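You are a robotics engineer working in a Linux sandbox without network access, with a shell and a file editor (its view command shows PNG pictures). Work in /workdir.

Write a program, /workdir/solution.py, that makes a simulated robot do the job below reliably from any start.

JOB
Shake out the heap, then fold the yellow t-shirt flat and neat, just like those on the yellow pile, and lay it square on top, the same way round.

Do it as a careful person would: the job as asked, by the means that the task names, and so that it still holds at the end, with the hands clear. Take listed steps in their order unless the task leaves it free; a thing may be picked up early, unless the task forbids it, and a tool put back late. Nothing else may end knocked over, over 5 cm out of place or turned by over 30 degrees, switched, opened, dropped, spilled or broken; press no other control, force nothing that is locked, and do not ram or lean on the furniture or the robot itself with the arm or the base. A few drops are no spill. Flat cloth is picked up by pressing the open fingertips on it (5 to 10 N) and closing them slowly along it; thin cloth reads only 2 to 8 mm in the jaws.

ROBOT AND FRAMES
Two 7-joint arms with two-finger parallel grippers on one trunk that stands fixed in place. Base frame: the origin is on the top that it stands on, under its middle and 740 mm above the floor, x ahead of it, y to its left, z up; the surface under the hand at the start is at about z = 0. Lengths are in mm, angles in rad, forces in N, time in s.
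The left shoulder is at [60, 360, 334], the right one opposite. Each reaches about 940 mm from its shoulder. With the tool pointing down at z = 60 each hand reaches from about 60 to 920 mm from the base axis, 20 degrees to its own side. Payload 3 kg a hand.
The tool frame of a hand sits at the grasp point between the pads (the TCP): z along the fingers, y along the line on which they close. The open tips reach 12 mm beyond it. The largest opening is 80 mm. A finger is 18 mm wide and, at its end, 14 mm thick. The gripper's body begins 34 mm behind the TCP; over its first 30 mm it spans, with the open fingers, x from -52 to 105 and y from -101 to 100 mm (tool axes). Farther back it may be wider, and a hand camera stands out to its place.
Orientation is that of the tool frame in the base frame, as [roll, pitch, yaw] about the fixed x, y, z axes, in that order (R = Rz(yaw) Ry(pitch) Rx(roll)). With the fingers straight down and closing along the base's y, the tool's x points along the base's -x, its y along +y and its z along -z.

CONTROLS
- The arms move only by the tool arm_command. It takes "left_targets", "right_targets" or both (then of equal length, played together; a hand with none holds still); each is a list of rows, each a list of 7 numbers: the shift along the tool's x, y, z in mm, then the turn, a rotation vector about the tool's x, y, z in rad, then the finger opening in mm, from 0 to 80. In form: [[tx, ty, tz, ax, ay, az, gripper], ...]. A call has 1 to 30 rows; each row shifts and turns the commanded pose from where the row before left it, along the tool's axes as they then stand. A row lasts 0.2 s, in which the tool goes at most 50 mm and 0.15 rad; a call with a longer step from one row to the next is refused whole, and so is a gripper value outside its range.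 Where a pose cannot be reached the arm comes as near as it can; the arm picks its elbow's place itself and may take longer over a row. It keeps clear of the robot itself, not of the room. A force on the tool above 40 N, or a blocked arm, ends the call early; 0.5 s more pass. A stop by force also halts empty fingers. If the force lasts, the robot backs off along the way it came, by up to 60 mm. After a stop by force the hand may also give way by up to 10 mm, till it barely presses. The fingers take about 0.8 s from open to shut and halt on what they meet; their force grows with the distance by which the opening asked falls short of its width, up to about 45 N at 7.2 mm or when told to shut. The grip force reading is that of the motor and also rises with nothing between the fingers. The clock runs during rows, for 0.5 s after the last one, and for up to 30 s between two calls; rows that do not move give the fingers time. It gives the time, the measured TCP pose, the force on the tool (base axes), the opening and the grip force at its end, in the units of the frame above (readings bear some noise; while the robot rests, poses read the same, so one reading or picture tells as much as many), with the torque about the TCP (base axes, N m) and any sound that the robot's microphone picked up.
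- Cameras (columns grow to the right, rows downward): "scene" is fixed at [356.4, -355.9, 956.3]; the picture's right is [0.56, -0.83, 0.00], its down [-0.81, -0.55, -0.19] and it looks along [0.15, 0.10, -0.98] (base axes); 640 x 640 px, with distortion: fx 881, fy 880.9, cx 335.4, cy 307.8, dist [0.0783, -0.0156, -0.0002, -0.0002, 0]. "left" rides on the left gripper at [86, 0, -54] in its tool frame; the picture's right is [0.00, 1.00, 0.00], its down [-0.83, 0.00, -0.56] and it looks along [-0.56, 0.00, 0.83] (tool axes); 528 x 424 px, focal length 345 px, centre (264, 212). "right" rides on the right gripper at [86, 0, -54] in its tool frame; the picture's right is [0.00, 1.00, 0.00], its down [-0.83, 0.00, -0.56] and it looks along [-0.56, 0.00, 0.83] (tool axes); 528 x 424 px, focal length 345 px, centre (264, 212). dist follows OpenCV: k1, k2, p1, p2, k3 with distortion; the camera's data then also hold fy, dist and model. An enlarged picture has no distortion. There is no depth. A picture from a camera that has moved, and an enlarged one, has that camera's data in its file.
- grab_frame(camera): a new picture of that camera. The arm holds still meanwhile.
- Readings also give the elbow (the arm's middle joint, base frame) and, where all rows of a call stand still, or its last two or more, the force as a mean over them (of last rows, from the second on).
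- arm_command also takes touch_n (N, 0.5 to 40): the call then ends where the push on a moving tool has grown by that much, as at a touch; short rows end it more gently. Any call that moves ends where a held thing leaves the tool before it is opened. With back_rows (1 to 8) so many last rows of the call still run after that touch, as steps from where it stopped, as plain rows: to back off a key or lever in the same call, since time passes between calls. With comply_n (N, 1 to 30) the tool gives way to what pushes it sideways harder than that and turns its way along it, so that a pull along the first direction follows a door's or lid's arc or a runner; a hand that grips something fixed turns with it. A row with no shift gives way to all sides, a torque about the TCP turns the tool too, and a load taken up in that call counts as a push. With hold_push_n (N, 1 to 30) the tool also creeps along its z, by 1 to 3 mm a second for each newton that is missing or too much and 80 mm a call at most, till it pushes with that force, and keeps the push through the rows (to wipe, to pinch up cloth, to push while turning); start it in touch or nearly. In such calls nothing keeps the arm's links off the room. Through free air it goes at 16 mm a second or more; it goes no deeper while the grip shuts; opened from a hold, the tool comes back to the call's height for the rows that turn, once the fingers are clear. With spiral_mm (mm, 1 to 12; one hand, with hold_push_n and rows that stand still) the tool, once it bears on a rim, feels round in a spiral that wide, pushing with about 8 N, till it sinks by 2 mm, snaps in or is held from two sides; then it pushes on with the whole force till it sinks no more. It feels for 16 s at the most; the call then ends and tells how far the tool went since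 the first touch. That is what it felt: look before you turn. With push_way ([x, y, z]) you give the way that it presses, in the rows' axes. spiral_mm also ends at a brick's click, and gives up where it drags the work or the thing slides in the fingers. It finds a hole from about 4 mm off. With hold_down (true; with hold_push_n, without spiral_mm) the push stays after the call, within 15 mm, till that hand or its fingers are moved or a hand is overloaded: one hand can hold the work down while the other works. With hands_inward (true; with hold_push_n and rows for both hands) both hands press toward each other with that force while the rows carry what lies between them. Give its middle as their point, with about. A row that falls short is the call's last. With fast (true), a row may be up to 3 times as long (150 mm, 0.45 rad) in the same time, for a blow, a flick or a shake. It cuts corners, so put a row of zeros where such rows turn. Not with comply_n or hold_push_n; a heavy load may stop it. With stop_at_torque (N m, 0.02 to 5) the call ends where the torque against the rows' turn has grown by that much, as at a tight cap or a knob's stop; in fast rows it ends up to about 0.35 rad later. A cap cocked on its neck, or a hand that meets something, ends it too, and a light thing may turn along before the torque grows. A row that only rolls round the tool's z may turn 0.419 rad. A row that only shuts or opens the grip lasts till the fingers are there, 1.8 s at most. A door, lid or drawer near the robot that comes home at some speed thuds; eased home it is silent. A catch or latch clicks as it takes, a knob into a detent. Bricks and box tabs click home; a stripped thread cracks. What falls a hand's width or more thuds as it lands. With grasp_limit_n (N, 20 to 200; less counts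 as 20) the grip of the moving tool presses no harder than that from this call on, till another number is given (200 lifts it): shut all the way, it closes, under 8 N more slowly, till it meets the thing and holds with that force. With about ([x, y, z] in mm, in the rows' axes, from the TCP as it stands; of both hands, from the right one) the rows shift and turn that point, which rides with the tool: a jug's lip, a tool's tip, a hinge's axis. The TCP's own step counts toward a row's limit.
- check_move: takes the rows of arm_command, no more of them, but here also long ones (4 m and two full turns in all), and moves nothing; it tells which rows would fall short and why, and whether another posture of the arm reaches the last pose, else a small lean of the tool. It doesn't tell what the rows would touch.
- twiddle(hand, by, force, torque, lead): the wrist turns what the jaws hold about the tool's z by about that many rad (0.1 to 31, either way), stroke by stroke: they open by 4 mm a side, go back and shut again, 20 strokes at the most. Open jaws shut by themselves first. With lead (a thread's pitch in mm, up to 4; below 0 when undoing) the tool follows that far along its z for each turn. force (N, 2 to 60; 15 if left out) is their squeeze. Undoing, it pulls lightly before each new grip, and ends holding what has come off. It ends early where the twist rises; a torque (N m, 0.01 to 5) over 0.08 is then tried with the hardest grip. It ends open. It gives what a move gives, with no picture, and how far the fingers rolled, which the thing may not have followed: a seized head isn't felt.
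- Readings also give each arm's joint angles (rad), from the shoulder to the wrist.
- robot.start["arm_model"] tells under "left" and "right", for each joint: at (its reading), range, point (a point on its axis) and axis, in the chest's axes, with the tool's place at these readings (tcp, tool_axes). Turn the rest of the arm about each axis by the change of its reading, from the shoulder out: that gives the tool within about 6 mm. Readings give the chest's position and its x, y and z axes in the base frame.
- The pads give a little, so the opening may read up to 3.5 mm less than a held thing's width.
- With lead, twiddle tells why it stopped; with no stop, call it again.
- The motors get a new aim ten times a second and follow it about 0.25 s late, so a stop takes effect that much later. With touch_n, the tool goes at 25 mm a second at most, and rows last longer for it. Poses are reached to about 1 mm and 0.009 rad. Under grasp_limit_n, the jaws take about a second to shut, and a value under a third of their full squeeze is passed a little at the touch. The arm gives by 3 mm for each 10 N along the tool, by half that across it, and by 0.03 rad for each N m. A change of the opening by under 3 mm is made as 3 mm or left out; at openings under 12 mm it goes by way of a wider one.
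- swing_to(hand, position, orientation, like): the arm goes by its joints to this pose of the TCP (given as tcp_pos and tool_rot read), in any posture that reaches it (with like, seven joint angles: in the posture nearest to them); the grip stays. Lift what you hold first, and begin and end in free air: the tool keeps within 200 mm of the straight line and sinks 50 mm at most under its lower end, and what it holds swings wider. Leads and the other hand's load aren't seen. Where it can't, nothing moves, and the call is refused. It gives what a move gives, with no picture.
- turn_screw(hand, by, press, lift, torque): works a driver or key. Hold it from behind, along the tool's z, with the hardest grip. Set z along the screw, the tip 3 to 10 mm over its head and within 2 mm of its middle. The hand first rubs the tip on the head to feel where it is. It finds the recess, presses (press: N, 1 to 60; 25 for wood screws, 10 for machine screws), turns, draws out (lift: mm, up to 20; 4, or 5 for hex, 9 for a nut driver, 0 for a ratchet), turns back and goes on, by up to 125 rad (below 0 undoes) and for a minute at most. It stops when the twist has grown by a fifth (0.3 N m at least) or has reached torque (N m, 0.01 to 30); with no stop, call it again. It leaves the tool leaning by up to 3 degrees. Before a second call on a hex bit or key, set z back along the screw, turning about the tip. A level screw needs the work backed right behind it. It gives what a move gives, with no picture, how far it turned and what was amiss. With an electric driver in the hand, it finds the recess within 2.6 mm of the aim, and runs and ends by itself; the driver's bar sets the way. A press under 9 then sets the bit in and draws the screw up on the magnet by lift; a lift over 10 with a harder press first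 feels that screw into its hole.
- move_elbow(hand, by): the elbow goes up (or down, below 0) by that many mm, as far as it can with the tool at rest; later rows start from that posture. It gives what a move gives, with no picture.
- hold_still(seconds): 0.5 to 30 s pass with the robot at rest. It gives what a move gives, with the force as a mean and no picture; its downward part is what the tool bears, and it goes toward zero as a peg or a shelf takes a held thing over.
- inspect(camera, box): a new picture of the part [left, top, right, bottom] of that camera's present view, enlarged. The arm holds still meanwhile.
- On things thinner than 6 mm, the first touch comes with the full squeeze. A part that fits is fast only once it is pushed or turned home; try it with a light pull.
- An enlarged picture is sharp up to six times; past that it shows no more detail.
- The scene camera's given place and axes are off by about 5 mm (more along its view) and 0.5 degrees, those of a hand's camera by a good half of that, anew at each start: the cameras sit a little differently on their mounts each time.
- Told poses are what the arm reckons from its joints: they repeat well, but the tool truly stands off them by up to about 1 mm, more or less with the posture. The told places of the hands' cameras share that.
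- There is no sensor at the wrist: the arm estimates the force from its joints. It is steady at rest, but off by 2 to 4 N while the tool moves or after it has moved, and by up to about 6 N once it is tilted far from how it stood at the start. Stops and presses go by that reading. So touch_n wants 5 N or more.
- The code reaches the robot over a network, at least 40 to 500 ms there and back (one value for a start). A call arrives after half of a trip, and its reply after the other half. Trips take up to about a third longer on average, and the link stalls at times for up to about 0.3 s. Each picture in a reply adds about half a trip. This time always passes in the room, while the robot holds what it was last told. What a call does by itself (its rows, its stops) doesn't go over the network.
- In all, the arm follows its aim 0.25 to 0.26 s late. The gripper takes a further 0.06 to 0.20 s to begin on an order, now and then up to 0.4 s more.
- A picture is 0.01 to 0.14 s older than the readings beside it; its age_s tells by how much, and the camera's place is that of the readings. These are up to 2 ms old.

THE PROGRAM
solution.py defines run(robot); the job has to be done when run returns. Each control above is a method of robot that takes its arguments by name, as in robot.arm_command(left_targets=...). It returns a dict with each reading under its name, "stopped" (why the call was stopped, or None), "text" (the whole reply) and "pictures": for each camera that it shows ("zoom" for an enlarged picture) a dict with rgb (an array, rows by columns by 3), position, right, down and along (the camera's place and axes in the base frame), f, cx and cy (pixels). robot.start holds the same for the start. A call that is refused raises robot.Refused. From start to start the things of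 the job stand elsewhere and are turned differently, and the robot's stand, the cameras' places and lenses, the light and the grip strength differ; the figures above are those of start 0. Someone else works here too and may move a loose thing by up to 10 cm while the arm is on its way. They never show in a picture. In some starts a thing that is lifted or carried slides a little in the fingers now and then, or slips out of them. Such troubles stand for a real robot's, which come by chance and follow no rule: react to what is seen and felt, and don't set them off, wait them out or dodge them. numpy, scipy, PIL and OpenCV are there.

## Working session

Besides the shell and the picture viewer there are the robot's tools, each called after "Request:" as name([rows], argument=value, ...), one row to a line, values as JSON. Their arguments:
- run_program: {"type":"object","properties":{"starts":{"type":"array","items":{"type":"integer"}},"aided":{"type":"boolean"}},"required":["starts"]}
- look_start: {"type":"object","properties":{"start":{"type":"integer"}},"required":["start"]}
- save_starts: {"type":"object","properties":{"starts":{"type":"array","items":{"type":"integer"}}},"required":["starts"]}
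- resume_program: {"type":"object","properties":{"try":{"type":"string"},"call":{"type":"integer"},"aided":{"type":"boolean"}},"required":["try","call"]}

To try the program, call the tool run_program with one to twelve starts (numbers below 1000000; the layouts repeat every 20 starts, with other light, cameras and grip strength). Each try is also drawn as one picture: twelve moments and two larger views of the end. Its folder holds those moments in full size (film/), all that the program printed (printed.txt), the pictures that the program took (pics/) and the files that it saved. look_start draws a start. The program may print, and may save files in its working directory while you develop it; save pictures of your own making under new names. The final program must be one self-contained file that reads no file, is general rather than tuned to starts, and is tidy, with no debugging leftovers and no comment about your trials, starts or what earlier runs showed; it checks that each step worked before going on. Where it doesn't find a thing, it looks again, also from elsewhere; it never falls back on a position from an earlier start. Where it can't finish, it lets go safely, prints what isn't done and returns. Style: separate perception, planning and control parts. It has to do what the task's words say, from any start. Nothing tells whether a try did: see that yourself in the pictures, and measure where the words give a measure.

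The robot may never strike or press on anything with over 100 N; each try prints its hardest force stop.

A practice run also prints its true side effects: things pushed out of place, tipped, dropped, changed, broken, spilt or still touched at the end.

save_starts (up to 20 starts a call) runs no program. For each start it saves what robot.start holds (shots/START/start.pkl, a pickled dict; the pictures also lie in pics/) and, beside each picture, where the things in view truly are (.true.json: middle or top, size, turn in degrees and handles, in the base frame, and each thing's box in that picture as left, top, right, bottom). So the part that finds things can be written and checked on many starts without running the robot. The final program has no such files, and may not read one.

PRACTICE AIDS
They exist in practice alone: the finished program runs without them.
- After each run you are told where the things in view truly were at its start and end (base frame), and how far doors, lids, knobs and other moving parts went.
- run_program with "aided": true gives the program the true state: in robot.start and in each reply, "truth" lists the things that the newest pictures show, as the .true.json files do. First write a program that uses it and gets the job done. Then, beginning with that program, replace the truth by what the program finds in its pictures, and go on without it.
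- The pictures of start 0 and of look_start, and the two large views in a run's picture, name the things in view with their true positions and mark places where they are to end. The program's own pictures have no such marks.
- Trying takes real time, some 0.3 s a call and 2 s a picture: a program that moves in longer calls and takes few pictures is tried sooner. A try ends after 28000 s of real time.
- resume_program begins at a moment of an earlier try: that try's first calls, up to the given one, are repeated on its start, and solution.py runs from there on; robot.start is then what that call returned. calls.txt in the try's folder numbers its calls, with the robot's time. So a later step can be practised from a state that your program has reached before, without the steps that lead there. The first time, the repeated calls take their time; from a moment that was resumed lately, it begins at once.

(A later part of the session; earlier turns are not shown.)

View /workdir/view/a.png

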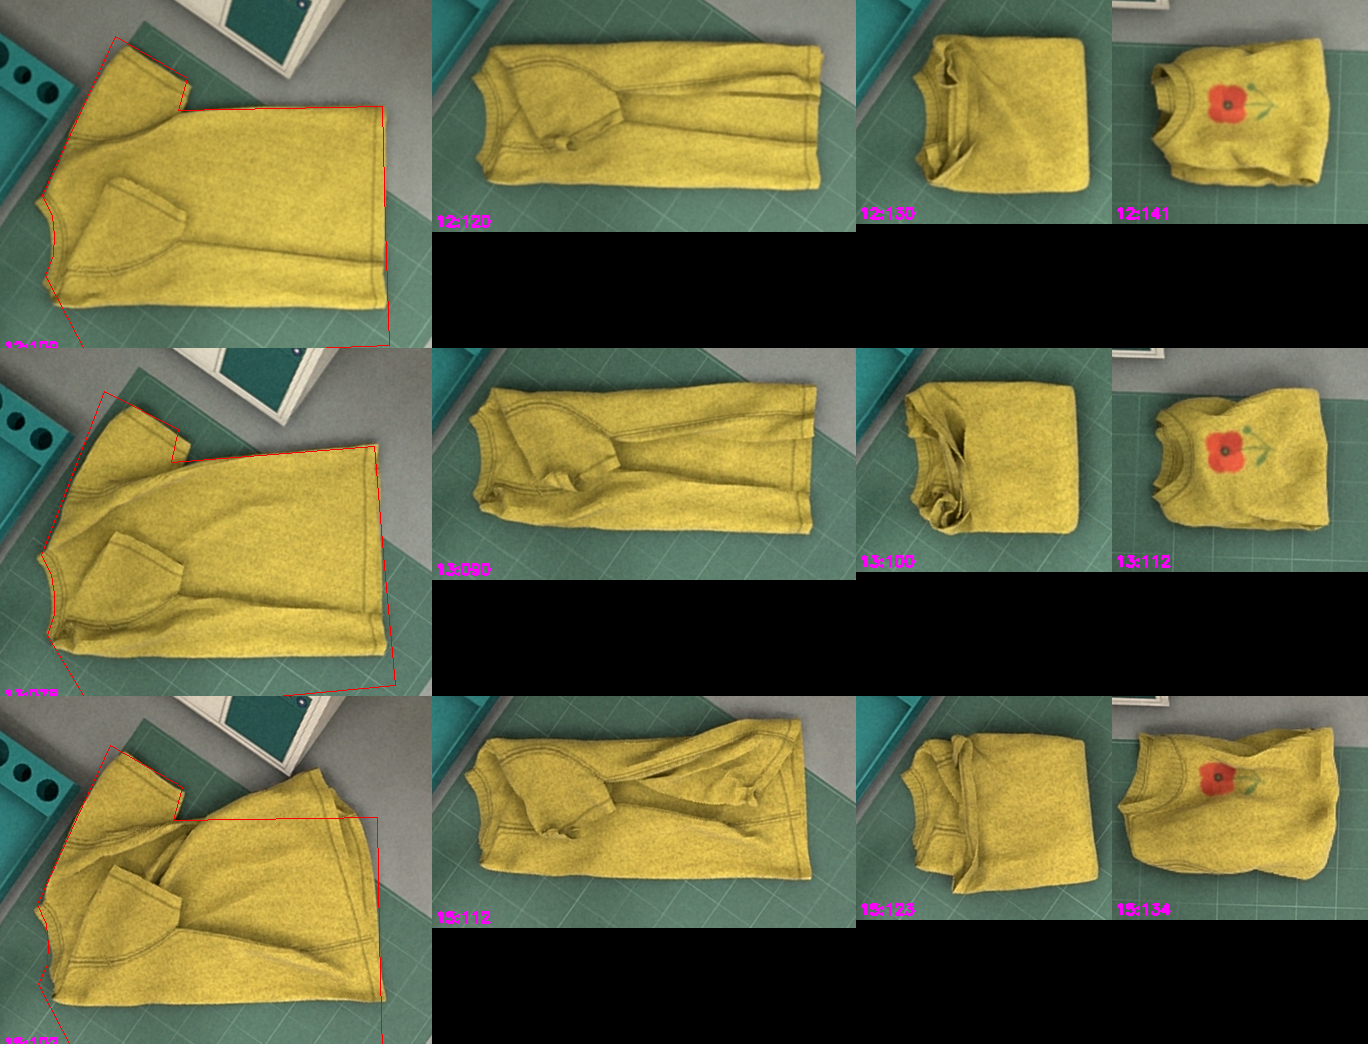

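View /workdir/view/b.png

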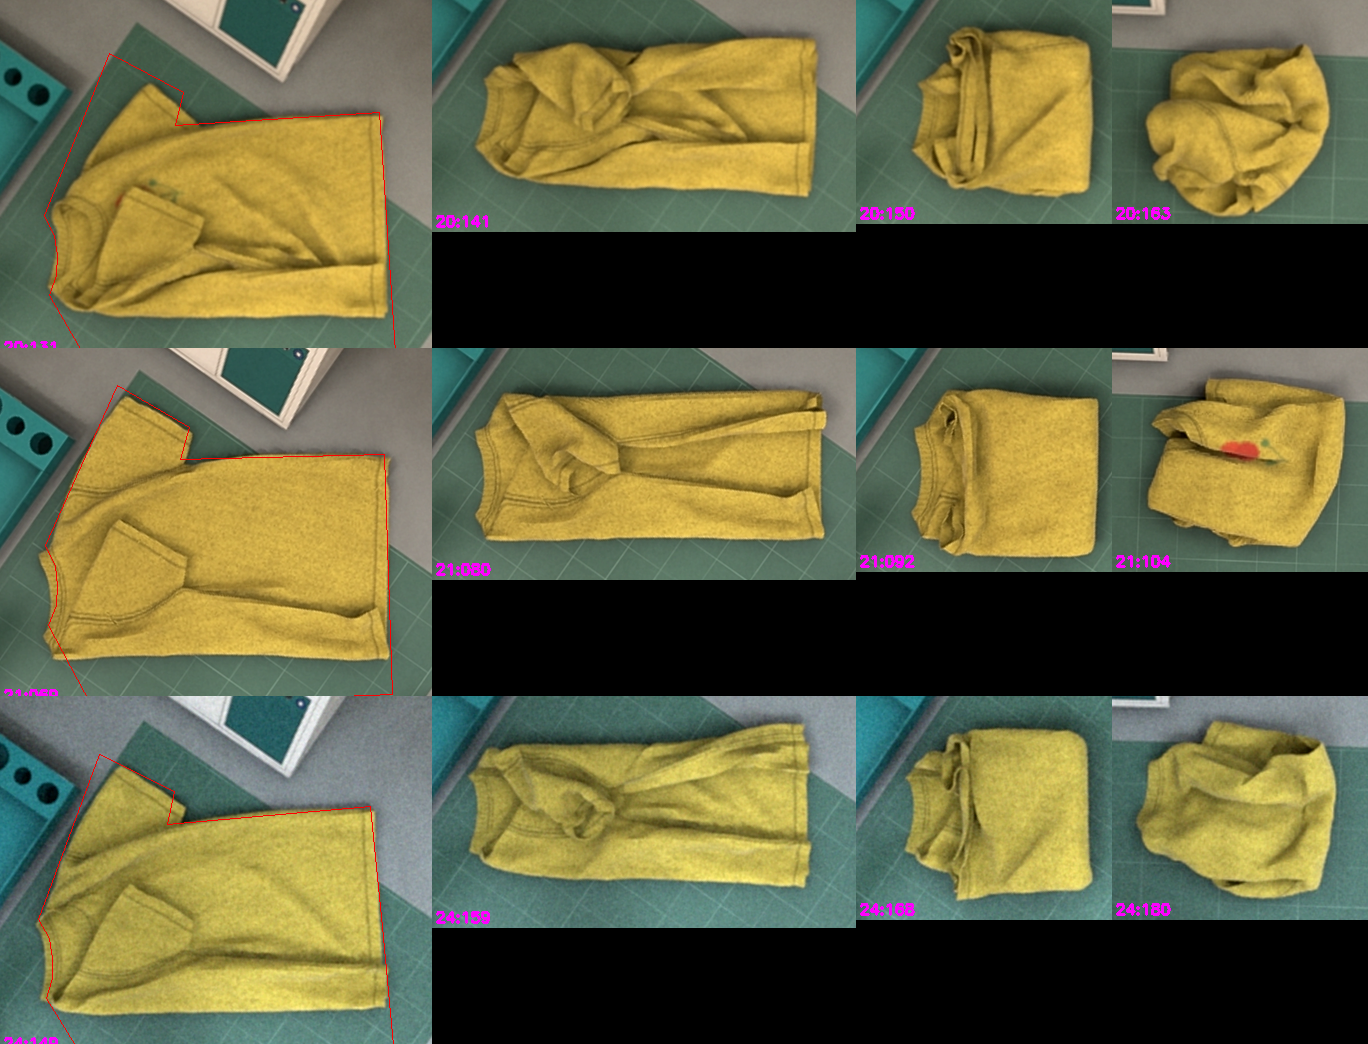

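```bash
cd /workdir; ls; wc -l src/*.py; cat src/a_base.py
```

```text
build.sh
e1.py
kin.py
lib0.py
log.txt
mock.py
mont.py
ov.py
pics
runs
seq.py
shots
solution.py
src
src_v1
src_v2
src_v3
src_v4
start0
summ.py
surv.py
t_k.py
t_match.py
t_mock.py
t_probe.py
t_probe2.py
t_probe3.py
t_see.py
tools.py
view
x
  107 src/a_base.py
  244 src/b_see.py
  274 src/c_plan.py
  144 src/d_control.py
   32 src/dev.py
  197 src/e_job.py
  998 total
"""Shakes out the yellow t-shirt, folds it and lays it on the yellow pile.

The shirt is hung up by its tips until a hem corner and the opposite sleeve are found. It is then held
at a shoulder and the hem, shaken, and laid face down with that side folded in. The other side and the
lower half are folded over it, and the packet is turned face up and carried to the pile. Every step
begins with a look at what the one before it left. Lengths are in mm, angles in degrees.
"""
from contextlib import suppress
from itertools import product

import cv2
import numpy as np
from scipy.ndimage import map_coordinates
from scipy.optimize import minimize
from scipy.spatial.transform import Rotation


class Setback(Exception):
    """A step did not work; the hands let go and the work begins anew."""


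class Miss(Setback):
    """A pinch caught nothing, and the cloth still lies as it did."""


# ---------------------------------------------------------------- geometry

HANDS = ("left", "right")
FINGERS_DOWN = np.diag([-1.0, 1.0, -1.0])


def norm(v):
    return np.linalg.norm(v, axis=-1)


def unit(v):
    v = np.asarray(v, float)
    return v / np.maximum(norm(v), 1e-9)[..., None]


def heading(v):
    return float(np.degrees(np.arctan2(v[1], v[0])))


def direction(degrees):
    return np.array([np.cos(np.radians(degrees)), np.sin(np.radians(degrees))])


def turning(degrees):
    return np.column_stack([direction(degrees), direction(degrees + 90)])


def wrap(degrees, period=360.0):
    return (degrees + period / 2) % period - period / 2


class Frame:
    """Axes on the table: the first ("along") points toward a shirt's collar, the second ("across") to the left of it."""

    def __init__(self, origin, angle):
        self.origin, self.angle = np.array(origin, float), float(angle)

    def way(self, local):
        return np.asarray(local, float) @ turning(self.angle).T

    def place(self, local):
        return self.way(local) + self.origin

    def local(self, points):
        return (np.asarray(points, float) - self.origin) @ turning(self.angle)


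def pose(xy, z, yaw, pitch=0.0, roll=0.0):
    """A hand's pose. With all angles 0 the fingers point down, close along y and the camera is on
    the -x side; pitch leans the fingers toward the camera's side, roll toward the hand's left."""
    return np.array([xy[0], xy[1], z, yaw, pitch, roll], float)


def moved(p, xy=(0.0, 0.0), z=0.0):
    return p + [xy[0], xy[1], z, 0, 0, 0]


def tipped(p, way, degrees):
    """The pose with its fingers swung toward this way, about a level axis."""
    swing = Rotation.from_rotvec(np.radians(degrees) * np.array([way[1], -way[0], 0]))
    yaw, pitch, roll = (swing * Rotation.from_euler("ZYX", p[3:], degrees=True)).as_euler("ZYX", degrees=True)
    return pose(p, p[2], p[3] + wrap(yaw - p[3]), pitch, roll)


def tool_axes(p):
    return Rotation.from_euler("ZYX", p[..., 3:], degrees=True).as_matrix() @ FINGERS_DOWN


def backed(p, distance):
    return p - np.pad(distance * tool_axes(p)[:, 2], (0, 3))


def table_height(p):
    """The height of the TCP at which the fingertips, leaning as in this pose, meet the bare table."""
    lean = np.radians(p[4])
    return 12.3 * np.cos(lean) + 9 * abs(np.sin(lean))


def touching(point, level, yaw, pitch):
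    """The pose in which the fingertips meet a surface of this height round this point."""
    p = pose(point + direction(yaw) * 8 * np.sin(np.radians(pitch)), level, yaw, pitch)
    return moved(p, z=table_height(p))
```

```bash
cd /workdir; cat src/b_see.py
```

```text
# ---------------------------------------------------------------- perception

MAP_X, MAP_Y = (-120, 760), (-820, 160)
MAP_ORIGIN = np.array([MAP_X[0], MAP_Y[0]], float)


def plan_view(picture, z):
    """The picture laid out on the plane at height z: one pixel a millimetre, column = x, row = y."""
    x, y = np.meshgrid(np.arange(*MAP_X), np.arange(*MAP_Y))
    rays = np.dstack([x, y, np.full(x.shape, z)]) - picture["position"]
    scale = picture["f"] / np.maximum(rays @ picture["along"], 1e-6)
    u, v = picture["cx"] + scale * (rays @ picture["right"]), picture["cy"] + scale * (rays @ picture["down"])
    return cv2.remap(np.ascontiguousarray(picture["rgb"]), u.astype("f4"), v.astype("f4"), cv2.INTER_LINEAR)


def disc(radius):
    return cv2.getStructuringElement(cv2.MORPH_ELLIPSE, (2 * radius + 1, 2 * radius + 1))


def points_of(mask):
    return np.argwhere(mask)[:, ::-1] + MAP_ORIGIN


def channels(view):
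    return cv2.split(cv2.GaussianBlur(view, (0, 0), 0.8).astype("f4") + 1)


def yellow(view):
    r, g, b = channels(view)
    return ((np.minimum(r, g) - b) / np.maximum(r, g) > 0.3) & (r > 0.9 * g) & (g > 18)


def red(view):
    r, g, b = channels(view)
    return (r > 1.7 * g) & (r > 1.7 * b) & (r > 35)


class Patch:
    """A connected piece of yellow cloth in a plan view."""

    def __init__(self, contour, view):
        self.view = view
        self.mask = cv2.drawContours(np.zeros(view.shape[:2], "u1"), [contour], 0, 1, -1)
        self.inside = points_of(self.mask)
        self.area = len(self.inside)
        self.outline = contour[:, 0] + MAP_ORIGIN
        self.rim = self.outline[::3]
        self.normals = unit(np.roll(self.outline, 7, 0) - np.roll(self.outline, -7, 0))[::3, ::-1] * [1, -1]

    def near(self, point):
        return self.inside[norm(self.inside - point) < 40]

    def inward(self, point):
        """The direction from an outline point into the cloth."""
        return unit(self.near(point).mean(0) - point)

    def farthest_from(self, point):
        return self.outline[norm(self.outline - point).argmax()]

    def extreme(self, way):
        return self.outline[(self.outline @ way).argmax()]

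    def corners(self):
        return cv2.approxPolyDP(cv2.convexHull(self.outline.astype("f4")), 6, True)[:, 0]

    def prints(self, least=900):
        """A frame for each red flower that shows. Its green leaves lie on the side away from the collar."""
        blooms = cv2.morphologyEx((red(self.view) * self.mask).astype("u1"), cv2.MORPH_CLOSE, disc(4))
        _, _, stats, centres = cv2.connectedComponentsWithStats(blooms)
        r, g, _ = channels(self.view)
        greenness, frames = (g / r)[self.mask > 0], []
        for centre in centres[1:][stats[1:, cv2.CC_STAT_AREA] > least] + MAP_ORIGIN:
            round_it = norm(self.inside - centre) < 58
            weights = round_it * np.maximum(0, greenness - np.median(greenness[round_it]) - 0.08)
            frames.append(Frame(centre, heading(weights @ (centre - self.inside))))
        return frames


def cloth_patches(picture, z, without=None):
    """The pieces of yellow cloth in a picture, the largest first."""
    view = plan_view(picture, z)
    mask = (yellow(view) | red(view)).astype("u1")
    if without is not None:
        mask[without > 0] = 0
    mask = cv2.morphologyEx(cv2.morphologyEx(mask, cv2.MORPH_CLOSE, disc(2)), cv2.MORPH_OPEN, disc(3))
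    contours, _ = cv2.findContours(mask, cv2.RETR_EXTERNAL, cv2.CHAIN_APPROX_NONE)
    return [Patch(c, view) for c in sorted(contours, key=cv2.contourArea, reverse=True) if cv2.contourArea(c) > 8000]


def polyline(corners, step):
    """Evenly spaced points along a line of corners, and the normals to its right."""
    points, normals = [], []
    for a, b in zip(corners[:-1], corners[1:]):
        count = max(1, round(norm(b - a) / step))
        points += [a + (b - a) * (k + 0.5) / count for k in range(count)]
        normals += [unit(b - a)[::-1] * [1, -1]] * count
    return np.array(points), np.array(normals)


class Pattern:
    """An outline that is the same on both sides, given by its left half from the lower end to the collar."""

    def __init__(self, *half):
        half = np.array(half, float)
        self.corners = np.vstack([half * [1, -1], half[-2::-1]])
        self.points, self.normals = polyline(self.corners, 6)
        self.along, self.across = self.points.T
        self.middle = (half[0] + half[-1]) / 2


FLAT = Pattern((0, 0), (0, 150), (255, 152), (242, 192), (331, 247), (427, 50), (416, 25), (414, 0))
FOLDED = Pattern((-108, 0), (-105, 86), (92, 89), (108, 50), (99, 25), (97, 0))
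FAR_PART = FLAT.across < 60
NECKLINE = np.array([(-14, -10), (-30, -7), (-45, 3), (-58, 17), (-66, 33)], float)  # from the collar's tip, on the front


class Fit(Frame):
    """A pattern, or the part of it that shows, laid over a patch of cloth."""

    def __init__(self, patch, pattern, part, middle, angle):
        self.patch, self.pattern = patch, pattern
        for tolerance in (16, 12, 10, 8, 7, 7):
            super().__init__(middle - turning(angle) @ pattern.middle, angle)
            points, normals = self.place(pattern.points), self.way(pattern.normals)
            targets, gaps = self.gaps()
            weights = np.exp(-0.5 * (gaps / tolerance) ** 2) * part
            rates = np.column_stack([normals, ((points - middle) * normals[:, ::-1] * [1, -1]).sum(1) / 200])
            step = np.linalg.solve((rates.T * weights) @ rates + np.eye(3), (rates.T * weights) @ ((targets - points) * normals).sum(1))
            middle, angle = middle + step[:2], angle + np.degrees(step[2] / 200)
        self.matches = np.exp(-0.5 * (gaps / 9) ** 2)
        self.quality = self.matches[part].mean()

    def gaps(self):
        """For each pattern point, the nearest outline point that faces the same way, and how far off it is."""
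        turned_away = self.way(self.pattern.normals) @ self.patch.normals.T < 0.8
        distances = norm(self.place(self.pattern.points)[:, None] - self.patch.rim) + 1000 * turned_away
        return self.patch.rim[distances.argmin(1)], distances.min(1)


def best_fit(patch, pattern, part, guess, slack, twist=20):
    """The best fit within this distance and angle of a guessed frame."""
    fits, middle = [], guess.place(pattern.middle)
    for angle in guess.angle + np.arange(-twist, twist + 1, 4):
        frame = Frame(middle, angle)
        points = frame.place(pattern.points[part] - pattern.middle)
        i, j = np.nonzero(frame.way(pattern.normals[part]) @ patch.normals.T > 0.95)
        votes, xs, ys = np.histogram2d(*(patch.rim[j] - points[i]).T, bins=slack // 2, range=[(-slack, slack)] * 2)
        x, y = np.unravel_index(cv2.GaussianBlur(votes, (0, 0), 1.5).argmax(), votes.shape)
        fits.append(Fit(patch, pattern, part, middle + (xs[x] + 2, ys[y] + 2), angle))
    return max(fits, key=lambda fit: fit.quality)


def diagonal_shirt(patch, hem, sleeve, side):
    """The shirt, if it lies stretched from this hem corner (on its left for side 1, else -1) to the opposite sleeve."""
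    angle = heading(sleeve - hem) + 50 * side
    part = (side * FLAT.across > -60) & (FLAT.along > 20)
    shirt = best_fit(patch, FLAT, part, Frame(hem - turning(angle) @ (10, 145 * side), angle), 50)
    note('diag', side, shirt.origin, shirt.angle, shirt.quality, shirt.matches[part & (FLAT.along > 385)].mean())
    return shirt if shirt.quality > 0.44 and shirt.matches[part & (FLAT.along > 385)].mean() > 0.6 else None


def outermost(frame, patch, way, low, high):
    """The outline point, in this frame, that lies farthest one way, of those from low to high on the other axis."""
    rim = frame.local(patch.outline)
    sideways = rim @ np.abs(way)[::-1]
    rim = rim[(low < sideways) & (sideways < high)]
    if not len(rim):
        raise Setback("the shirt's edge is not where it should be")
    return rim[(rim @ way).argmax()]


def collar_tip(shirt):
    return outermost(shirt, shirt.patch, (1, 0), -85, -5)


def shows_front(shirt):
    """Whether the flower shows, or the dark line of the deeper neckline that only the front has."""
    light = cv2.GaussianBlur(shirt.patch.view[..., :2].astype("f4").sum(2), (0, 0), 0.7)
    starts = collar_tip(shirt) + np.array(list(product(range(-8, 13), range(-12, 9))))[:, None]
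    darkness = []
    for twist in (-10, 0, 10):
        points, normals = polyline(NECKLINE @ turning(twist).T, 2)
        inner, line, outer = (map_coordinates(light, (shirt.place(starts + points + aside * normals) - MAP_ORIGIN).T[::-1], order=1)
                              for aside in (-3.5, 0, 3.5))
        darkness.append(np.clip(np.minimum(inner, outer) / (line + 1) - 1, -0.05, 0.12).mean(0).max())
    note('neckline', round(1000 * max(darkness)), 'red', int((red(shirt.patch.view) * shirt.patch.mask).sum()))
    return max(darkness) > 0.057 or bool(shirt.patch.prints(least=100))


def folded_edge(shirt):
    """A frame on the fold along the shirt's left side, and by how much that fold strays from where it belongs."""
    along, across = np.array([outermost(shirt, shirt.patch, (0, 1), a - 12, a + 12) for a in range(30, 381, 50)]).T
    slope, offset = np.polyfit(along, across, 1)
    crooked = np.abs(across - slope * along - offset).max()
    note('edge', across, 'crooked', crooked)
    return Frame(shirt.place((0, offset)), shirt.angle + heading((1, slope))), max(1.5 * crooked, 0.7 * np.abs(across - 95).max())


class Packet(Frame):
    """A folded shirt as a rectangle round the frame's origin; its collar points about this way."""

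    def __init__(self, patch, about):
        core = cv2.morphologyEx(patch.mask, cv2.MORPH_OPEN, disc(25))
        centre, _, angle = cv2.minAreaRect(points_of(core if core.any() else patch.mask).astype("f4"))
        super().__init__(centre, about + wrap(angle - about, 90))
        along, across = self.local(patch.outline).T
        if np.ptp(along) < 120 or np.ptp(across) < 120:
            raise Setback("the shirt is no packet")
        right, left = (np.median(across[(side * across > 0) & (abs(along) < 0.35 * np.ptp(along))]) for side in (-1, 1))
        fold, top = np.median(along[(along < 0) & (abs(across) < 0.3 * np.ptp(across))]), along.max()
        self.origin = self.place(((fold + top) / 2, (left + right) / 2))
        self.length, self.width = top - fold, left - right
        self.sticks_out = max(fold - along.min(), across.max() - left, right - across.min())
        self.fullness = patch.area / (self.length * self.width)
        note('packet', self.origin, self.angle, 'size', self.length, self.width, 'out', self.sticks_out, 'full', self.fullness)


class Pile(Frame):
    """The top one of the folded shirts, round its middle."""
    TOP = 42.0

    def corners(self):
        return self.place([(-110, -90), (115, -90), (115, 92), (-110, 92)])

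    def box(self):
        low, high = self.corners().min(0), self.corners().max(0)
        return low[0], high[0], low[1], high[1], self.TOP

    def hides(self, picture, z):
        """What the pile covers of that picture's plan view at height z."""
        eye = picture["position"]
        shadow = [eye[:2] + (self.corners() - eye[:2]) * (eye[2] - z) / (eye[2] - h) for h in (0, self.TOP)]
        mask = np.zeros((MAP_Y[1] - MAP_Y[0], MAP_X[1] - MAP_X[0]), "u1")
        return cv2.dilate(cv2.fillConvexPoly(mask, cv2.convexHull((np.vstack(shadow) - MAP_ORIGIN).astype("i4")), 1), disc(10))


def find_pile(picture):
    fits = [best_fit(patch, FOLDED, FOLDED.along < np.inf, flower, 16)
            for patch in cloth_patches(picture, Pile.TOP - 2) for flower in patch.prints()]
    best = max(fits, key=lambda fit: fit.quality, default=None)
    note('pile', [(f.origin, f.angle, f.quality) for f in fits])
    return Pile(best.origin, best.angle) if best and best.quality > 0.6 else None
```

```bash
cd /workdir; cat src/c_plan.py src/d_control.py
```

```text
# ---------------------------------------------------------------- planning

SHOULDER = {"left": np.array([60.0, 360.0, 334.0]), "right": np.array([60.0, -360.0, 334.0])}
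SURVEY = pose((430, -240), 500, 0, 34)
PILE_VIEWS = (pose((250, -550), 380, 0, 34), pose((300, -620), 520, 0, 26))
PARK = pose((480, 230), 420, -30)
POSTURES = {"left": [0.3, -0.38, 0.0, 2.24, 0.0, 1.28, -0.22], "right": [0.11, -0.14, 0.11, 1.76, 0.15, 2.09, 0.25]}
# What stands round the free part of the table: x from, x to, y from, y to, height.
SURROUNDINGS = np.array([(740, 900, -900, 400, 900), (528, 740, -175, 250, 40), (542, 740, -175, 250, 80),
                         (557, 740, -175, 250, 130), (575, 740, -175, 250, 270), (105, 370, 28, 260, 28),
                         (-100, 95, 45, 260, 110), (-60, 55, -55, 55, 140), (450, 640, -740, -525, 52),
                         (-60, 135, -440, -280, 400)], float)
# The corners of a hand's body, then its fingertips; and balls (x, y, z, radius) that fill hand and wrist. Tool axes.
HAND_POINTS = np.array([(x, y, z) for z in (-34, -80) for x, y in ((105, 25), (105, -25), (32, 100), (32, -100), (-32, 100),
                                                                    (-32, -100), (-52, 0), (0, 50), (0, -50))]
                       + [(x, y, 10) for x in (-9, 9) for y in (-32, 32)], float)
HAND_BALLS = np.array([(0, 0, -260, 42), (0, 0, -207, 45), (0, 0, -160, 47), (0, 0, -115, 42), (0, -68, -66, 30),
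                       (0, 0, -66, 40), (0, 68, -66, 30), (82, 0, -56, 24)], float)
UPPER_ARM, FOREARM = 326.0, 393.0
WRIST_MIDDLE = {"left": -45.0, "right": 45.0}
TRAVEL_HEIGHT = 300.0

LAY = Frame((450, -378), 125)  # where the open shirt is laid, from the middle of its hem
TURNED = Frame((402, -272), 92)  # where the packet is laid face up
SIDE = 93.0  # from the middle of the shirt to a side fold
LENGTH = 226.0  # from the collar's tips to the cross fold


def on_tool(poses, points):
    return poses[:, None, :3] + points @ tool_axes(poses).transpose(0, 2, 1)


def arm_shape(hand, poses):
    """For each pose: how far the wrist is from the shoulder, and balls that stand for the arm with its elbow up."""
    shoulder, fingers = SHOULDER[hand], tool_axes(poses)[:, :, 2]
    flange = poses[:, :3] - 207 * fingers
    radial = unit((flange - shoulder) * [1, 1, 0])
    out = unit(radial - (radial * fingers).sum(1)[:, None] * fingers)
    wrist = flange - 88 * out
    span, way = norm(wrist - shoulder)[:, None], unit(wrist - shoulder)
    part = np.clip((UPPER_ARM ** 2 - FOREARM ** 2 + span ** 2) / (2 * span), -UPPER_ARM, UPPER_ARM)
    elbow = shoulder + part * way + np.sqrt(UPPER_ARM ** 2 - part ** 2) * unit([0, 0, 1] - way[:, 2:] * way)
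    side = 70 * np.cross([0, 0, 1], radial)
    bulge = wrist - 88 * np.sign(shoulder[1]) * np.cross(out, fingers)
    links = np.concatenate([np.linspace(shoulder - side, shoulder + side, 3, axis=1), np.linspace(shoulder, elbow, 4, axis=1)[:, 1:],
                            np.linspace(elbow, wrist, 6, axis=1)[:, 1:], np.linspace(bulge, bulge + 0.4 * (elbow - wrist), 3, axis=1),
                            on_tool(poses, HAND_BALLS[:, :3])], axis=1)
    return span[:, 0], links


ARM_RADII = np.array([62] * 6 + [58, 55, 52, 50, 50, 47, 38, 30] + list(HAND_BALLS[:, 3]))


def arm_gap(left, right):
    return (norm(left[..., :, None, :] - right[..., None, :, :]) - ARM_RADII[:, None] - ARM_RADII).min((-1, -2))


class Planner:
    """Chooses hand poses that the arms reach and that keep clear of the room and of each other.
    A strain is how much of a safety margin a pose uses up; at 1 nothing of it is left."""

    def __init__(self):
        self.pile = None

    def own_strain(self, hand, poses):
        span, links = arm_shape(hand, poses)
        x, y, z = np.hstack([links[:, 9:16], on_tool(poses, HAND_POINTS)]).transpose(2, 0, 1)
        boxes = np.vstack([SURROUNDINGS] + ([self.pile.box()] if self.pile else [])).T[:, :, None, None]
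        room = np.max([boxes[0] - x, x - boxes[1], boxes[2] - y, y - boxes[3], z - boxes[4]], axis=0).min(0)
        room[:, :7] -= ARM_RADII[9:16]
        room = np.minimum(room.min(1), z[:, :-4].min(1))
        return np.maximum(0, np.column_stack([(275 - span) / 45, (span - 675) / 32, (12 - room) / 13])), links

    @staticmethod
    def pair_strain(left, right):
        return np.maximum(0, (50 - arm_gap(left, right)) / 45)

    def pinches(self, wishes):
        """Grips for wishes (point, heading to close along, liked yaw or None) by hand; and their cost."""
        best = {}
        for hand, (point, closing, liked) in wishes.items():
            bearing = heading(point - SHOULDER[hand][:2])
            middle, poses, costs = bearing + WRIST_MIDDLE[hand], [], []
            for swerve, half_turn, pitch in product(range(-75, 91, 15), (0, 180), range(-36, 37, 6)):
                yaw = middle + wrap(closing - 90 + swerve + half_turn - middle)
                if abs(yaw - middle) < 152 and (liked is None or abs(yaw - liked) < 95):
                    poses.append(touching(point, 2, yaw, pitch))
                    costs.append(abs(swerve) + 0.5 * abs(pitch) + 0.3 * abs(yaw - (bearing if liked is None else liked)))
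            strain, links = self.own_strain(hand, np.array(poses))
            costs = costs + 80 * (strain ** 2).sum(1) + 1000 * (strain.max(1) > 1)
            order = np.argsort(costs)[:50]
            best[hand] = np.array(poses)[order], costs[order], links[order]
        if len(best) == 2:
            strain = self.pair_strain(best["left"][2][:, None], best["right"][2][None])
            costs = best["left"][1][:, None] + best["right"][1] + 80 * strain ** 2 + 1000 * (strain > 1)
            picks = dict(zip(HANDS, np.unravel_index(costs.argmin(), costs.shape)))
        else:
            picks = {h: 0 for h in best}
        if costs.min() > 1000:
            raise Setback("no way to reach %s" % [np.round(wish[0]).tolist() for wish in wishes.values()])
        return {h: best[h][0][k] for h, k in picks.items()}, costs.min()

    def tracks(self, now, opening, legs):
        """Poses and finger openings, row by row, for legs: poses by hand, with 'speed' in mm/s,
        'rows' at least, 'open' in mm, and 'exact' or 'steady' where the hands may not lean to make room
        at the leg's end or on the way there."""
        hands = [h for h in HANDS if any(h in leg for leg in legs)]
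        track, openings, exact = {h: [now[h]] for h in HANDS}, {h: [opening[h]] for h in hands}, []
        for leg in legs:
            change = {h: leg[h] - track[h][-1] if h in leg else np.zeros(6) for h in HANDS}
            step = leg.get("speed", 240.0) * 0.2
            turn = np.clip(step / 6, 8, 18)
            count = int(np.ceil(max(leg.get("rows", 1), *(max(norm(c[:3]) / step, norm(c[3:]) / turn) for c in change.values()))))
            for h in HANDS:
                track[h] += [track[h][-1] + change[h] * k / count for k in range(1, count + 1)]
            for h in hands:
                openings[h] += [leg["open"] if h in leg and "open" in leg else openings[h][-1]] * count
            exact += ["steady" in leg] * (count - 1) + ["steady" in leg or "exact" in leg]
        return self.leant({h: np.array(t[1:]) for h, t in track.items()}, hands, np.array(exact)), {h: o[1:] for h, o in openings.items()}

    def leant(self, track, hands, exact):
        """The tracks of these hands, leant smoothly and no more than reach and room call for."""
        shape = (len(exact), len(hands), 2)
        resting = {h: arm_shape(h, track[h])[1] for h in HANDS if h not in hands}

        def poses(leans):
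            return {h: track[h] + np.pad(leans[:, k], ((0, 0), (4, 0))) for k, h in enumerate(hands)}

        def strains(leans):
            own = {h: self.own_strain(h, p) for h, p in poses(leans).items()}
            links = dict(resting, **{h: o[1] for h, o in own.items()})
            return np.column_stack([o[0] for o in own.values()] + [self.pair_strain(links["left"], links["right"])])

        def cost(flat):
            leans = flat.reshape(shape)
            strain = 4000 * (strains(leans) ** 2).sum(1)
            nudges = 0.02 * np.eye(2 * len(hands)).reshape(-1, *shape[1:])
            slope = np.column_stack([(4000 * (strains(leans + n) ** 2).sum(1) - strain) / 0.02 for n in nudges]).reshape(shape)
            steps = np.diff(leans, axis=0, prepend=0)
            slope += 2 * leans - 2 * 15 * np.diff(steps, axis=0, append=0)
            return strain.sum() + (leans ** 2).sum() + 15 * (steps ** 2).sum(), slope.ravel()

        leans = np.zeros(shape)
        if strains(leans)[~exact].any():
            limits = np.repeat(np.where(exact, 0.0, 55.0), 2 * len(hands))
            leans = minimize(cost, leans.ravel(), jac=True, method="L-BFGS-B", bounds=list(zip(-limits, limits)),
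                             options=dict(maxiter=40, ftol=1e-4)).x.reshape(shape)
        worst = strains(leans)
        note('  plan', len(exact), 'strain', worst.max(0), 'at', worst.max(1).argmax(), 'lean', np.abs(leans).max((0, 2)))
        if worst[2:].max(initial=0) > 1.3:
            raise Setback("no room for the arms")
        return poses(leans)

    def carry(self, source, levels, target, length, turn_over):
        """A grip on a packet's cross fold, and legs that hang the packet from it and lay it into another frame.
        The hand keeps one lean from first to last, the least that the arm needs: a change would set the packet askew."""
        yaws = source.angle - 90, target.angle - 90 + 180 * turn_over
        plans = []
        for pitch in range(0, 43, 3):
            grip = touching(source.place((14 - length / 2, 0)), levels[0] + 8, yaws[0], pitch)
            lift = [moved(grip, source.way((0.7 * back * length, 0)), rise * length) for back, rise in LAYING[-2::-1]]
            lay = [tipped(touching(target.place((HOLD - length / 2 + back * (length - HOLD), 0)), levels[1] + 14 + rise * (length - HOLD), yaws[1], pitch),
                          target.way((1, 0)), 25 * (1 - rise)) for back, rise in LAYING]
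            hanging = [pose(p, TRAVEL_HEIGHT, *p[3:]) for p in (lift[-1], lay[0])]
            legs = ([dict(right=p) for p in lift + hanging[:1]] + route("right", *hanging, speed=200) + [dict(right=lay[0]), dict(right=lay[0], rows=6)]
                    + [dict(right=p, speed=110) for p in lay[1:]])
            strain = self.own_strain("right", np.array([grip] + [leg["right"] for leg in legs]))[0].max()
            plans.append((max(strain, 0.8), pitch, grip, [dict(leg, steady=True) for leg in legs]))
        strain, pitch, grip, legs = min(plans, key=lambda plan: plan[:2])
        note('carry plan', strain, pitch, grip, legs[-1]['right'])
        if strain > 1.25:
            raise Setback("no way to carry the packet")
        return {"right": grip}, legs


# How far back from its end, and how high, a hand goes that lays a hanging packet down, in lengths of what hangs.
LAYING = ((1.16, 1.0), (1.03, 0.85), (0.72, 0.64), (0.42, 0.42), (0.17, 0.2), (0.0, 0.0))
HOLD = 26.0  # from a packet's cross fold to the fingers that have gathered it


def raised(poses, z, **options):
    return dict({h: moved(p, z=z) for h, p in poses.items()}, **options)


def shaking(leg, stroke):
    high = {h: leg[h] for h in HANDS if h in leg}
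    low = raised(high, -stroke)
    return [dict(low, speed=745), low, dict(high, speed=745), high] * 2


def route(hand, start, goal, speed=600, **options):
    """Legs that take a hand round its shoulder to a pose, turning early."""
    centre = SHOULDER[hand][:2]
    polar = np.array([[heading(p[:2] - centre), norm(p[:2] - centre)] for p in (start, goal)])
    legs = []
    for share in (1 / 3, 2 / 3, 1):
        bearing, radius = polar[0] + share * (polar[1] - polar[0])
        p = start + min(1, 1.5 * share) * (goal - start)
        p[:2] = centre + radius * direction(bearing)
        legs.append({hand: p, "speed": speed, **options})
    return legs


def line_heading(pair):
    return 90 + wrap(heading((pair["left"] - pair["right"])[:2]) - 90)


def hoisting(grips, top):
    """Legs that lift cloth with both hands, turn it about their middle into a pair of poses and shake it there."""
    legs = [raised(grips, 180, speed=350)]
    pairs = legs[0], top
    axes, spans = [line_heading(pair) for pair in pairs], [norm((pair["left"] - pair["right"])[:2]) for pair in pairs]
    count = 1 + int(abs(axes[1] - axes[0]) / 20)
    for share in np.arange(1, count + 1) / count:
        left, right = (pairs[0][h] + share * (top[h] - pairs[0][h]) for h in HANDS)
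        middle, half = (left[:2] + right[:2]) / 2, direction(np.interp(share, (0, 1), axes)) * np.interp(share, (0, 1), spans) / 2
        left[:2], right[:2] = middle + half, middle - half
        legs.append(dict(left=left, right=right, speed=350))
    return legs + shaking(top, 120)


def tip_wish(cloth, tip, inset):
    inward = cloth.inward(tip)
    return tip + inset * inward, heading(inward) + 90, None


def trailing_path(grips):
    """Hangs the cloth from the right hand, shakes it, and trails it down in a line that ends at the far right."""
    top, line = dict(right=pose((340, -130), 640, 35, -10), speed=500), Frame((560, -430), 127)
    start = pose(line.place((500, 0)), 530, 35)
    return [raised(grips, 220, speed=400), top, *shaking(top, 145), dict(right=start, speed=300), dict(right=start, rows=2),
            dict(right=pose(line.place((40, 0)), 40, 0), speed=300), dict(right=pose(line.origin, 25, 0))]


def spreading_path(grips):
    """Hangs the cloth between two tips, shakes it, and lays it down trailing away from the robot."""
    line, span = Frame((265, -228), 115), min(norm((grips["left"] - grips["right"])[:2]), 485)
    turn = line.angle - line_heading(grips)
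    yaws = dict(left=np.clip(grips["left"][3] + turn, -110, -20), right=np.clip(grips["right"][3] + turn, -70, 110))

    def pair(out, z, **options):
        return dict({h: pose(line.place((side * span / 2, -out)), z, yaws[h]) for h, side in zip(HANDS, (1, -1))}, **options)

    return hoisting(grips, pair(150, 450)) + [pair(295, 320), pair(295, 320, rows=2), pair(100, 127), pair(0, 30)]


def turning_path(grips, hem_across):
    """Hangs the shirt from a shoulder (left hand) and a point of the hem this far from its middle, shakes it,
    and lays it down turned over. The side beyond the hands falls on top as a fold."""
    turn, span = LAY.angle - line_heading(grips), np.clip(norm((grips["left"] - grips["right"])[:2]) + 5, 345, 378)

    def pair(z, back, tip=0.0, **options):
        left, right = SIDE - back, max(hem_across - back, -165)
        places = dict(left=(15 + np.sqrt(span ** 2 - (left - right) ** 2), left), right=(15, right))
        return dict({h: tipped(pose(LAY.place(places[h]), z, grips[h][3] + turn), LAY.way((0, -1)), tip * (h == "left")) for h in HANDS}, **options)

    return hoisting(grips, pair(530, 215)) + [pair(400, 395), pair(400, 395, rows=3), pair(322, 390), pair(290, 317), pair(245, 250), pair(185, 160, 5),
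                                              pair(125, 88, 10), pair(65, 33, 15), pair(24, 0, 15, speed=150)]


def folding_path(grips, way, pulls, travels, rise):
    """Draws each grip back by its pull, then takes it in an arch this way by its travel, to land a little higher."""
    legs = []
    for angle in np.radians([6, 15, 30, 45, 60, 75, 90, 105, 120, 135, 150, 162, 172, 180, 180]):
        leg, share = {"speed": 260}, angle / np.pi
        for hand, grip in grips.items():
            radius = travels[hand] / 2
            p = moved(grip, way * (radius * (1 - np.cos(angle)) - pulls[hand]), 0.9 * (radius + 8) * np.sin(angle) + rise * share)
            p[4] *= max(0, 1 - 2 * share)
            leg[hand] = tipped(p, -way, 18 * max(0, 2 * share - 1))
        legs.append(leg)
    return legs


# ---------------------------------------------------------------- control

class Arms:
    """Moves the hands through poses and keeps their last readings."""

    def __init__(self, robot):
        self.robot = robot
        self.readings = robot.start
        self.opening = {h: 80.0 if self.width(h) > 20 else 0.0 for h in HANDS}
        self.angles = {h: np.zeros(3) for h in HANDS}
        self._read_angles()

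    def _read_angles(self):
        for hand in HANDS:
            axes = Rotation.from_euler("xyz", self.readings[hand + "_tool_rot"]).as_matrix()
            angles = Rotation.from_matrix(axes @ FINGERS_DOWN).as_euler("ZYX", degrees=True)
            angles[0] = self.angles[hand][0] + wrap(angles[0] - self.angles[hand][0])
            self.angles[hand] = angles

    def width(self, hand):
        return self.readings[hand + "_gripper_width"]

    def pose(self, hand):
        return np.array([*self.readings[hand + "_tcp_pos"], *self.angles[hand]])

    def poses(self, hands=HANDS):
        return {h: self.pose(h) for h in hands}

    def _send(self, rows, **options):
        self.readings = self.robot.arm_command(**{h + "_targets": r for h, r in rows.items()}, **options)
        for hand in rows:
            self.opening[hand] = rows[hand][-1][6]
        if self.readings["stopped"]:
            self._read_angles()
            raise Setback(self.readings["stopped"])

    def play(self, tracks, openings):
        """Runs the hands along tracks, which hold one pose for each row."""
        for first in range(0, len(next(iter(tracks.values()))), 30):
            rows, goals = {}, {}
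            for h, track in tracks.items():
                poses = np.vstack([self.pose(h), track[first:first + 30]])
                back = tool_axes(poses[:-1]).transpose(0, 2, 1)
                shifts = (back @ np.diff(poses[:, :3], axis=0)[:, :, None])[:, :, 0]
                turns = Rotation.from_matrix(back @ tool_axes(poses[1:])).as_rotvec()
                rows[h] = np.column_stack([shifts, turns, openings[h][first:first + 30]])
                goals[h], self.angles[h] = poses[-1], poses[-1, 3:]
            fast = any(norm(r[:, :3]).max() > 49.9 or norm(r[:, 3:6]).max() > 0.149 for r in rows.values())
            self._send({h: r.tolist() for h, r in rows.items()}, **({"fast": True} if fast else {}))
            for h, goal in goals.items():
                off = Rotation.from_euler("xyz", self.readings[h + "_tool_rot"]).inv() * Rotation.from_matrix(tool_axes(goal))
                if norm(self.pose(h)[:3] - goal[:3]) > 15 or off.magnitude() > 0.06:
                    self._read_angles()
                    raise Setback("the %s hand fell short" % h)

    def restore_posture(self, hand, goal, joints):
        """Brings an arm whose elbow has drifted back to these joint angles."""
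        if np.abs(np.subtract(self.readings[hand + "_joint angles"], joints)).max() > 0.35:
            try:
                self.readings = self.robot.swing_to(hand=hand, position=goal[:3].tolist(), like=joints,
                                                    orientation=Rotation.from_matrix(tool_axes(goal)).as_euler("xyz").tolist())
            except self.robot.Refused:
                return
            self.angles[hand] = goal[3:]
            self._read_angles()

    def pinch(self, grips, push):
        """Presses the open fingertips, which stand just over these poses, on the cloth and closes them along it.
        Fingers that meet the bare table on both sides of a narrow tip close just above it."""
        def still(opening, lift=0):
            return [0, 0, -lift, 0, 0, 0, opening]

        opening = self.opening[next(iter(grips))]
        with suppress(Setback):
            self._send({h: [still(opening)] * 5 for h in grips}, hold_push_n=push)
        bare = [h for h in grips if self.pose(h)[2] < table_height(grips[h]) + 1.2]
        pressed = [h for h in grips if h not in bare]
        if bare:
            self._send({h: [still(opening, 3), still(0)] for h in bare})
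        if pressed:
            try:
                self._send({h: [still(opening / 2), still(0)] for h in pressed}, hold_push_n=push)
            except Setback:
                self._send({h: [still(0, 1), still(0)] for h in pressed})
        for hand in grips:
            if self.width(hand) < 1.0:
                raise Miss("the %s hand caught no cloth" % hand)

    def picture(self, camera):
        return self.robot.grab_frame(camera=camera)["pictures"][camera]


class Handling:
    """Planned moves of the hands: to look, to take hold and to let go."""

    def __init__(self, arms, planner):
        self.arms, self.planner = arms, planner

    def move(self, *legs):
        self.arms.play(*self.planner.tracks(self.arms.poses(), self.arms.opening, legs))

    def _rising(self):
        low = {h: pose(p, TRAVEL_HEIGHT, p[3]) for h, p in self.arms.poses().items() if p[2] < TRAVEL_HEIGHT - 20}
        return ([dict(low, speed=550)] if low else []), dict(self.arms.poses(), **low)

    def view_from(self, place):
        legs, now = self._rising()
        for hand, goal in (("left", PARK), ("right", place)):
            if norm(now[hand] - goal) > 8:
                legs += route(hand, now[hand], goal, open=80)
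        self.move(*legs, dict(right=place, exact=True))
        self.arms.restore_posture("left", PARK, POSTURES["left"])
        if place is SURVEY:
            self.arms.restore_posture("right", SURVEY, POSTURES["right"])
        return self.arms.picture("right")

    def take(self, grips, opening, push=6.0):
        note('grips', grips)
        legs, now = self._rising()
        for hand in reversed([h for h in HANDS if h in grips]):
            legs += route(hand, now[hand], moved(grips[hand], z=TRAVEL_HEIGHT), open=opening)
        legs.append(raised(grips, 90, speed=550))
        self.move(*legs, *(dict({h: backed(p, gap) for h, p in grips.items()}, exact=True) for gap in (32, 6)))
        self.arms.pinch(grips, push)

    def let_go(self, hands, opening, way=None):
        """Opens the fingers and lifts them away; given a way, they brush the gathered cloth down toward it first."""
        here = self.arms.poses(hands)
        off = here if way is None else {h: moved(p, 24 * way, 14) for h, p in here.items()}
        self.move(dict(here, open=opening, exact=True), dict(off, speed=120, exact=True), raised(off, 35, exact=True), raised(off, 80))

    def clear(self):
        """Lets go of whatever is held, low over the table, and raises the hands."""
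        high = {h: pose(p, 120, p[3]) for h, p in self.arms.poses().items() if p[2] > 120 and 1 < self.arms.width(h) < 15}
        with suppress(Setback):
            if high:
                self.move(high)
        with suppress(Setback):
            self.arms.play({h: np.array([p] * 2) for h, p in self.arms.poses().items()}, {h: [40.0] * 2 for h in HANDS})
        for lift in (60, 370):
            with suppress(Setback):
                self.move(dict({h: moved(p, z=np.clip(370 - p[2], 0, lift)) for h, p in self.arms.poses().items()}, speed=400))
```

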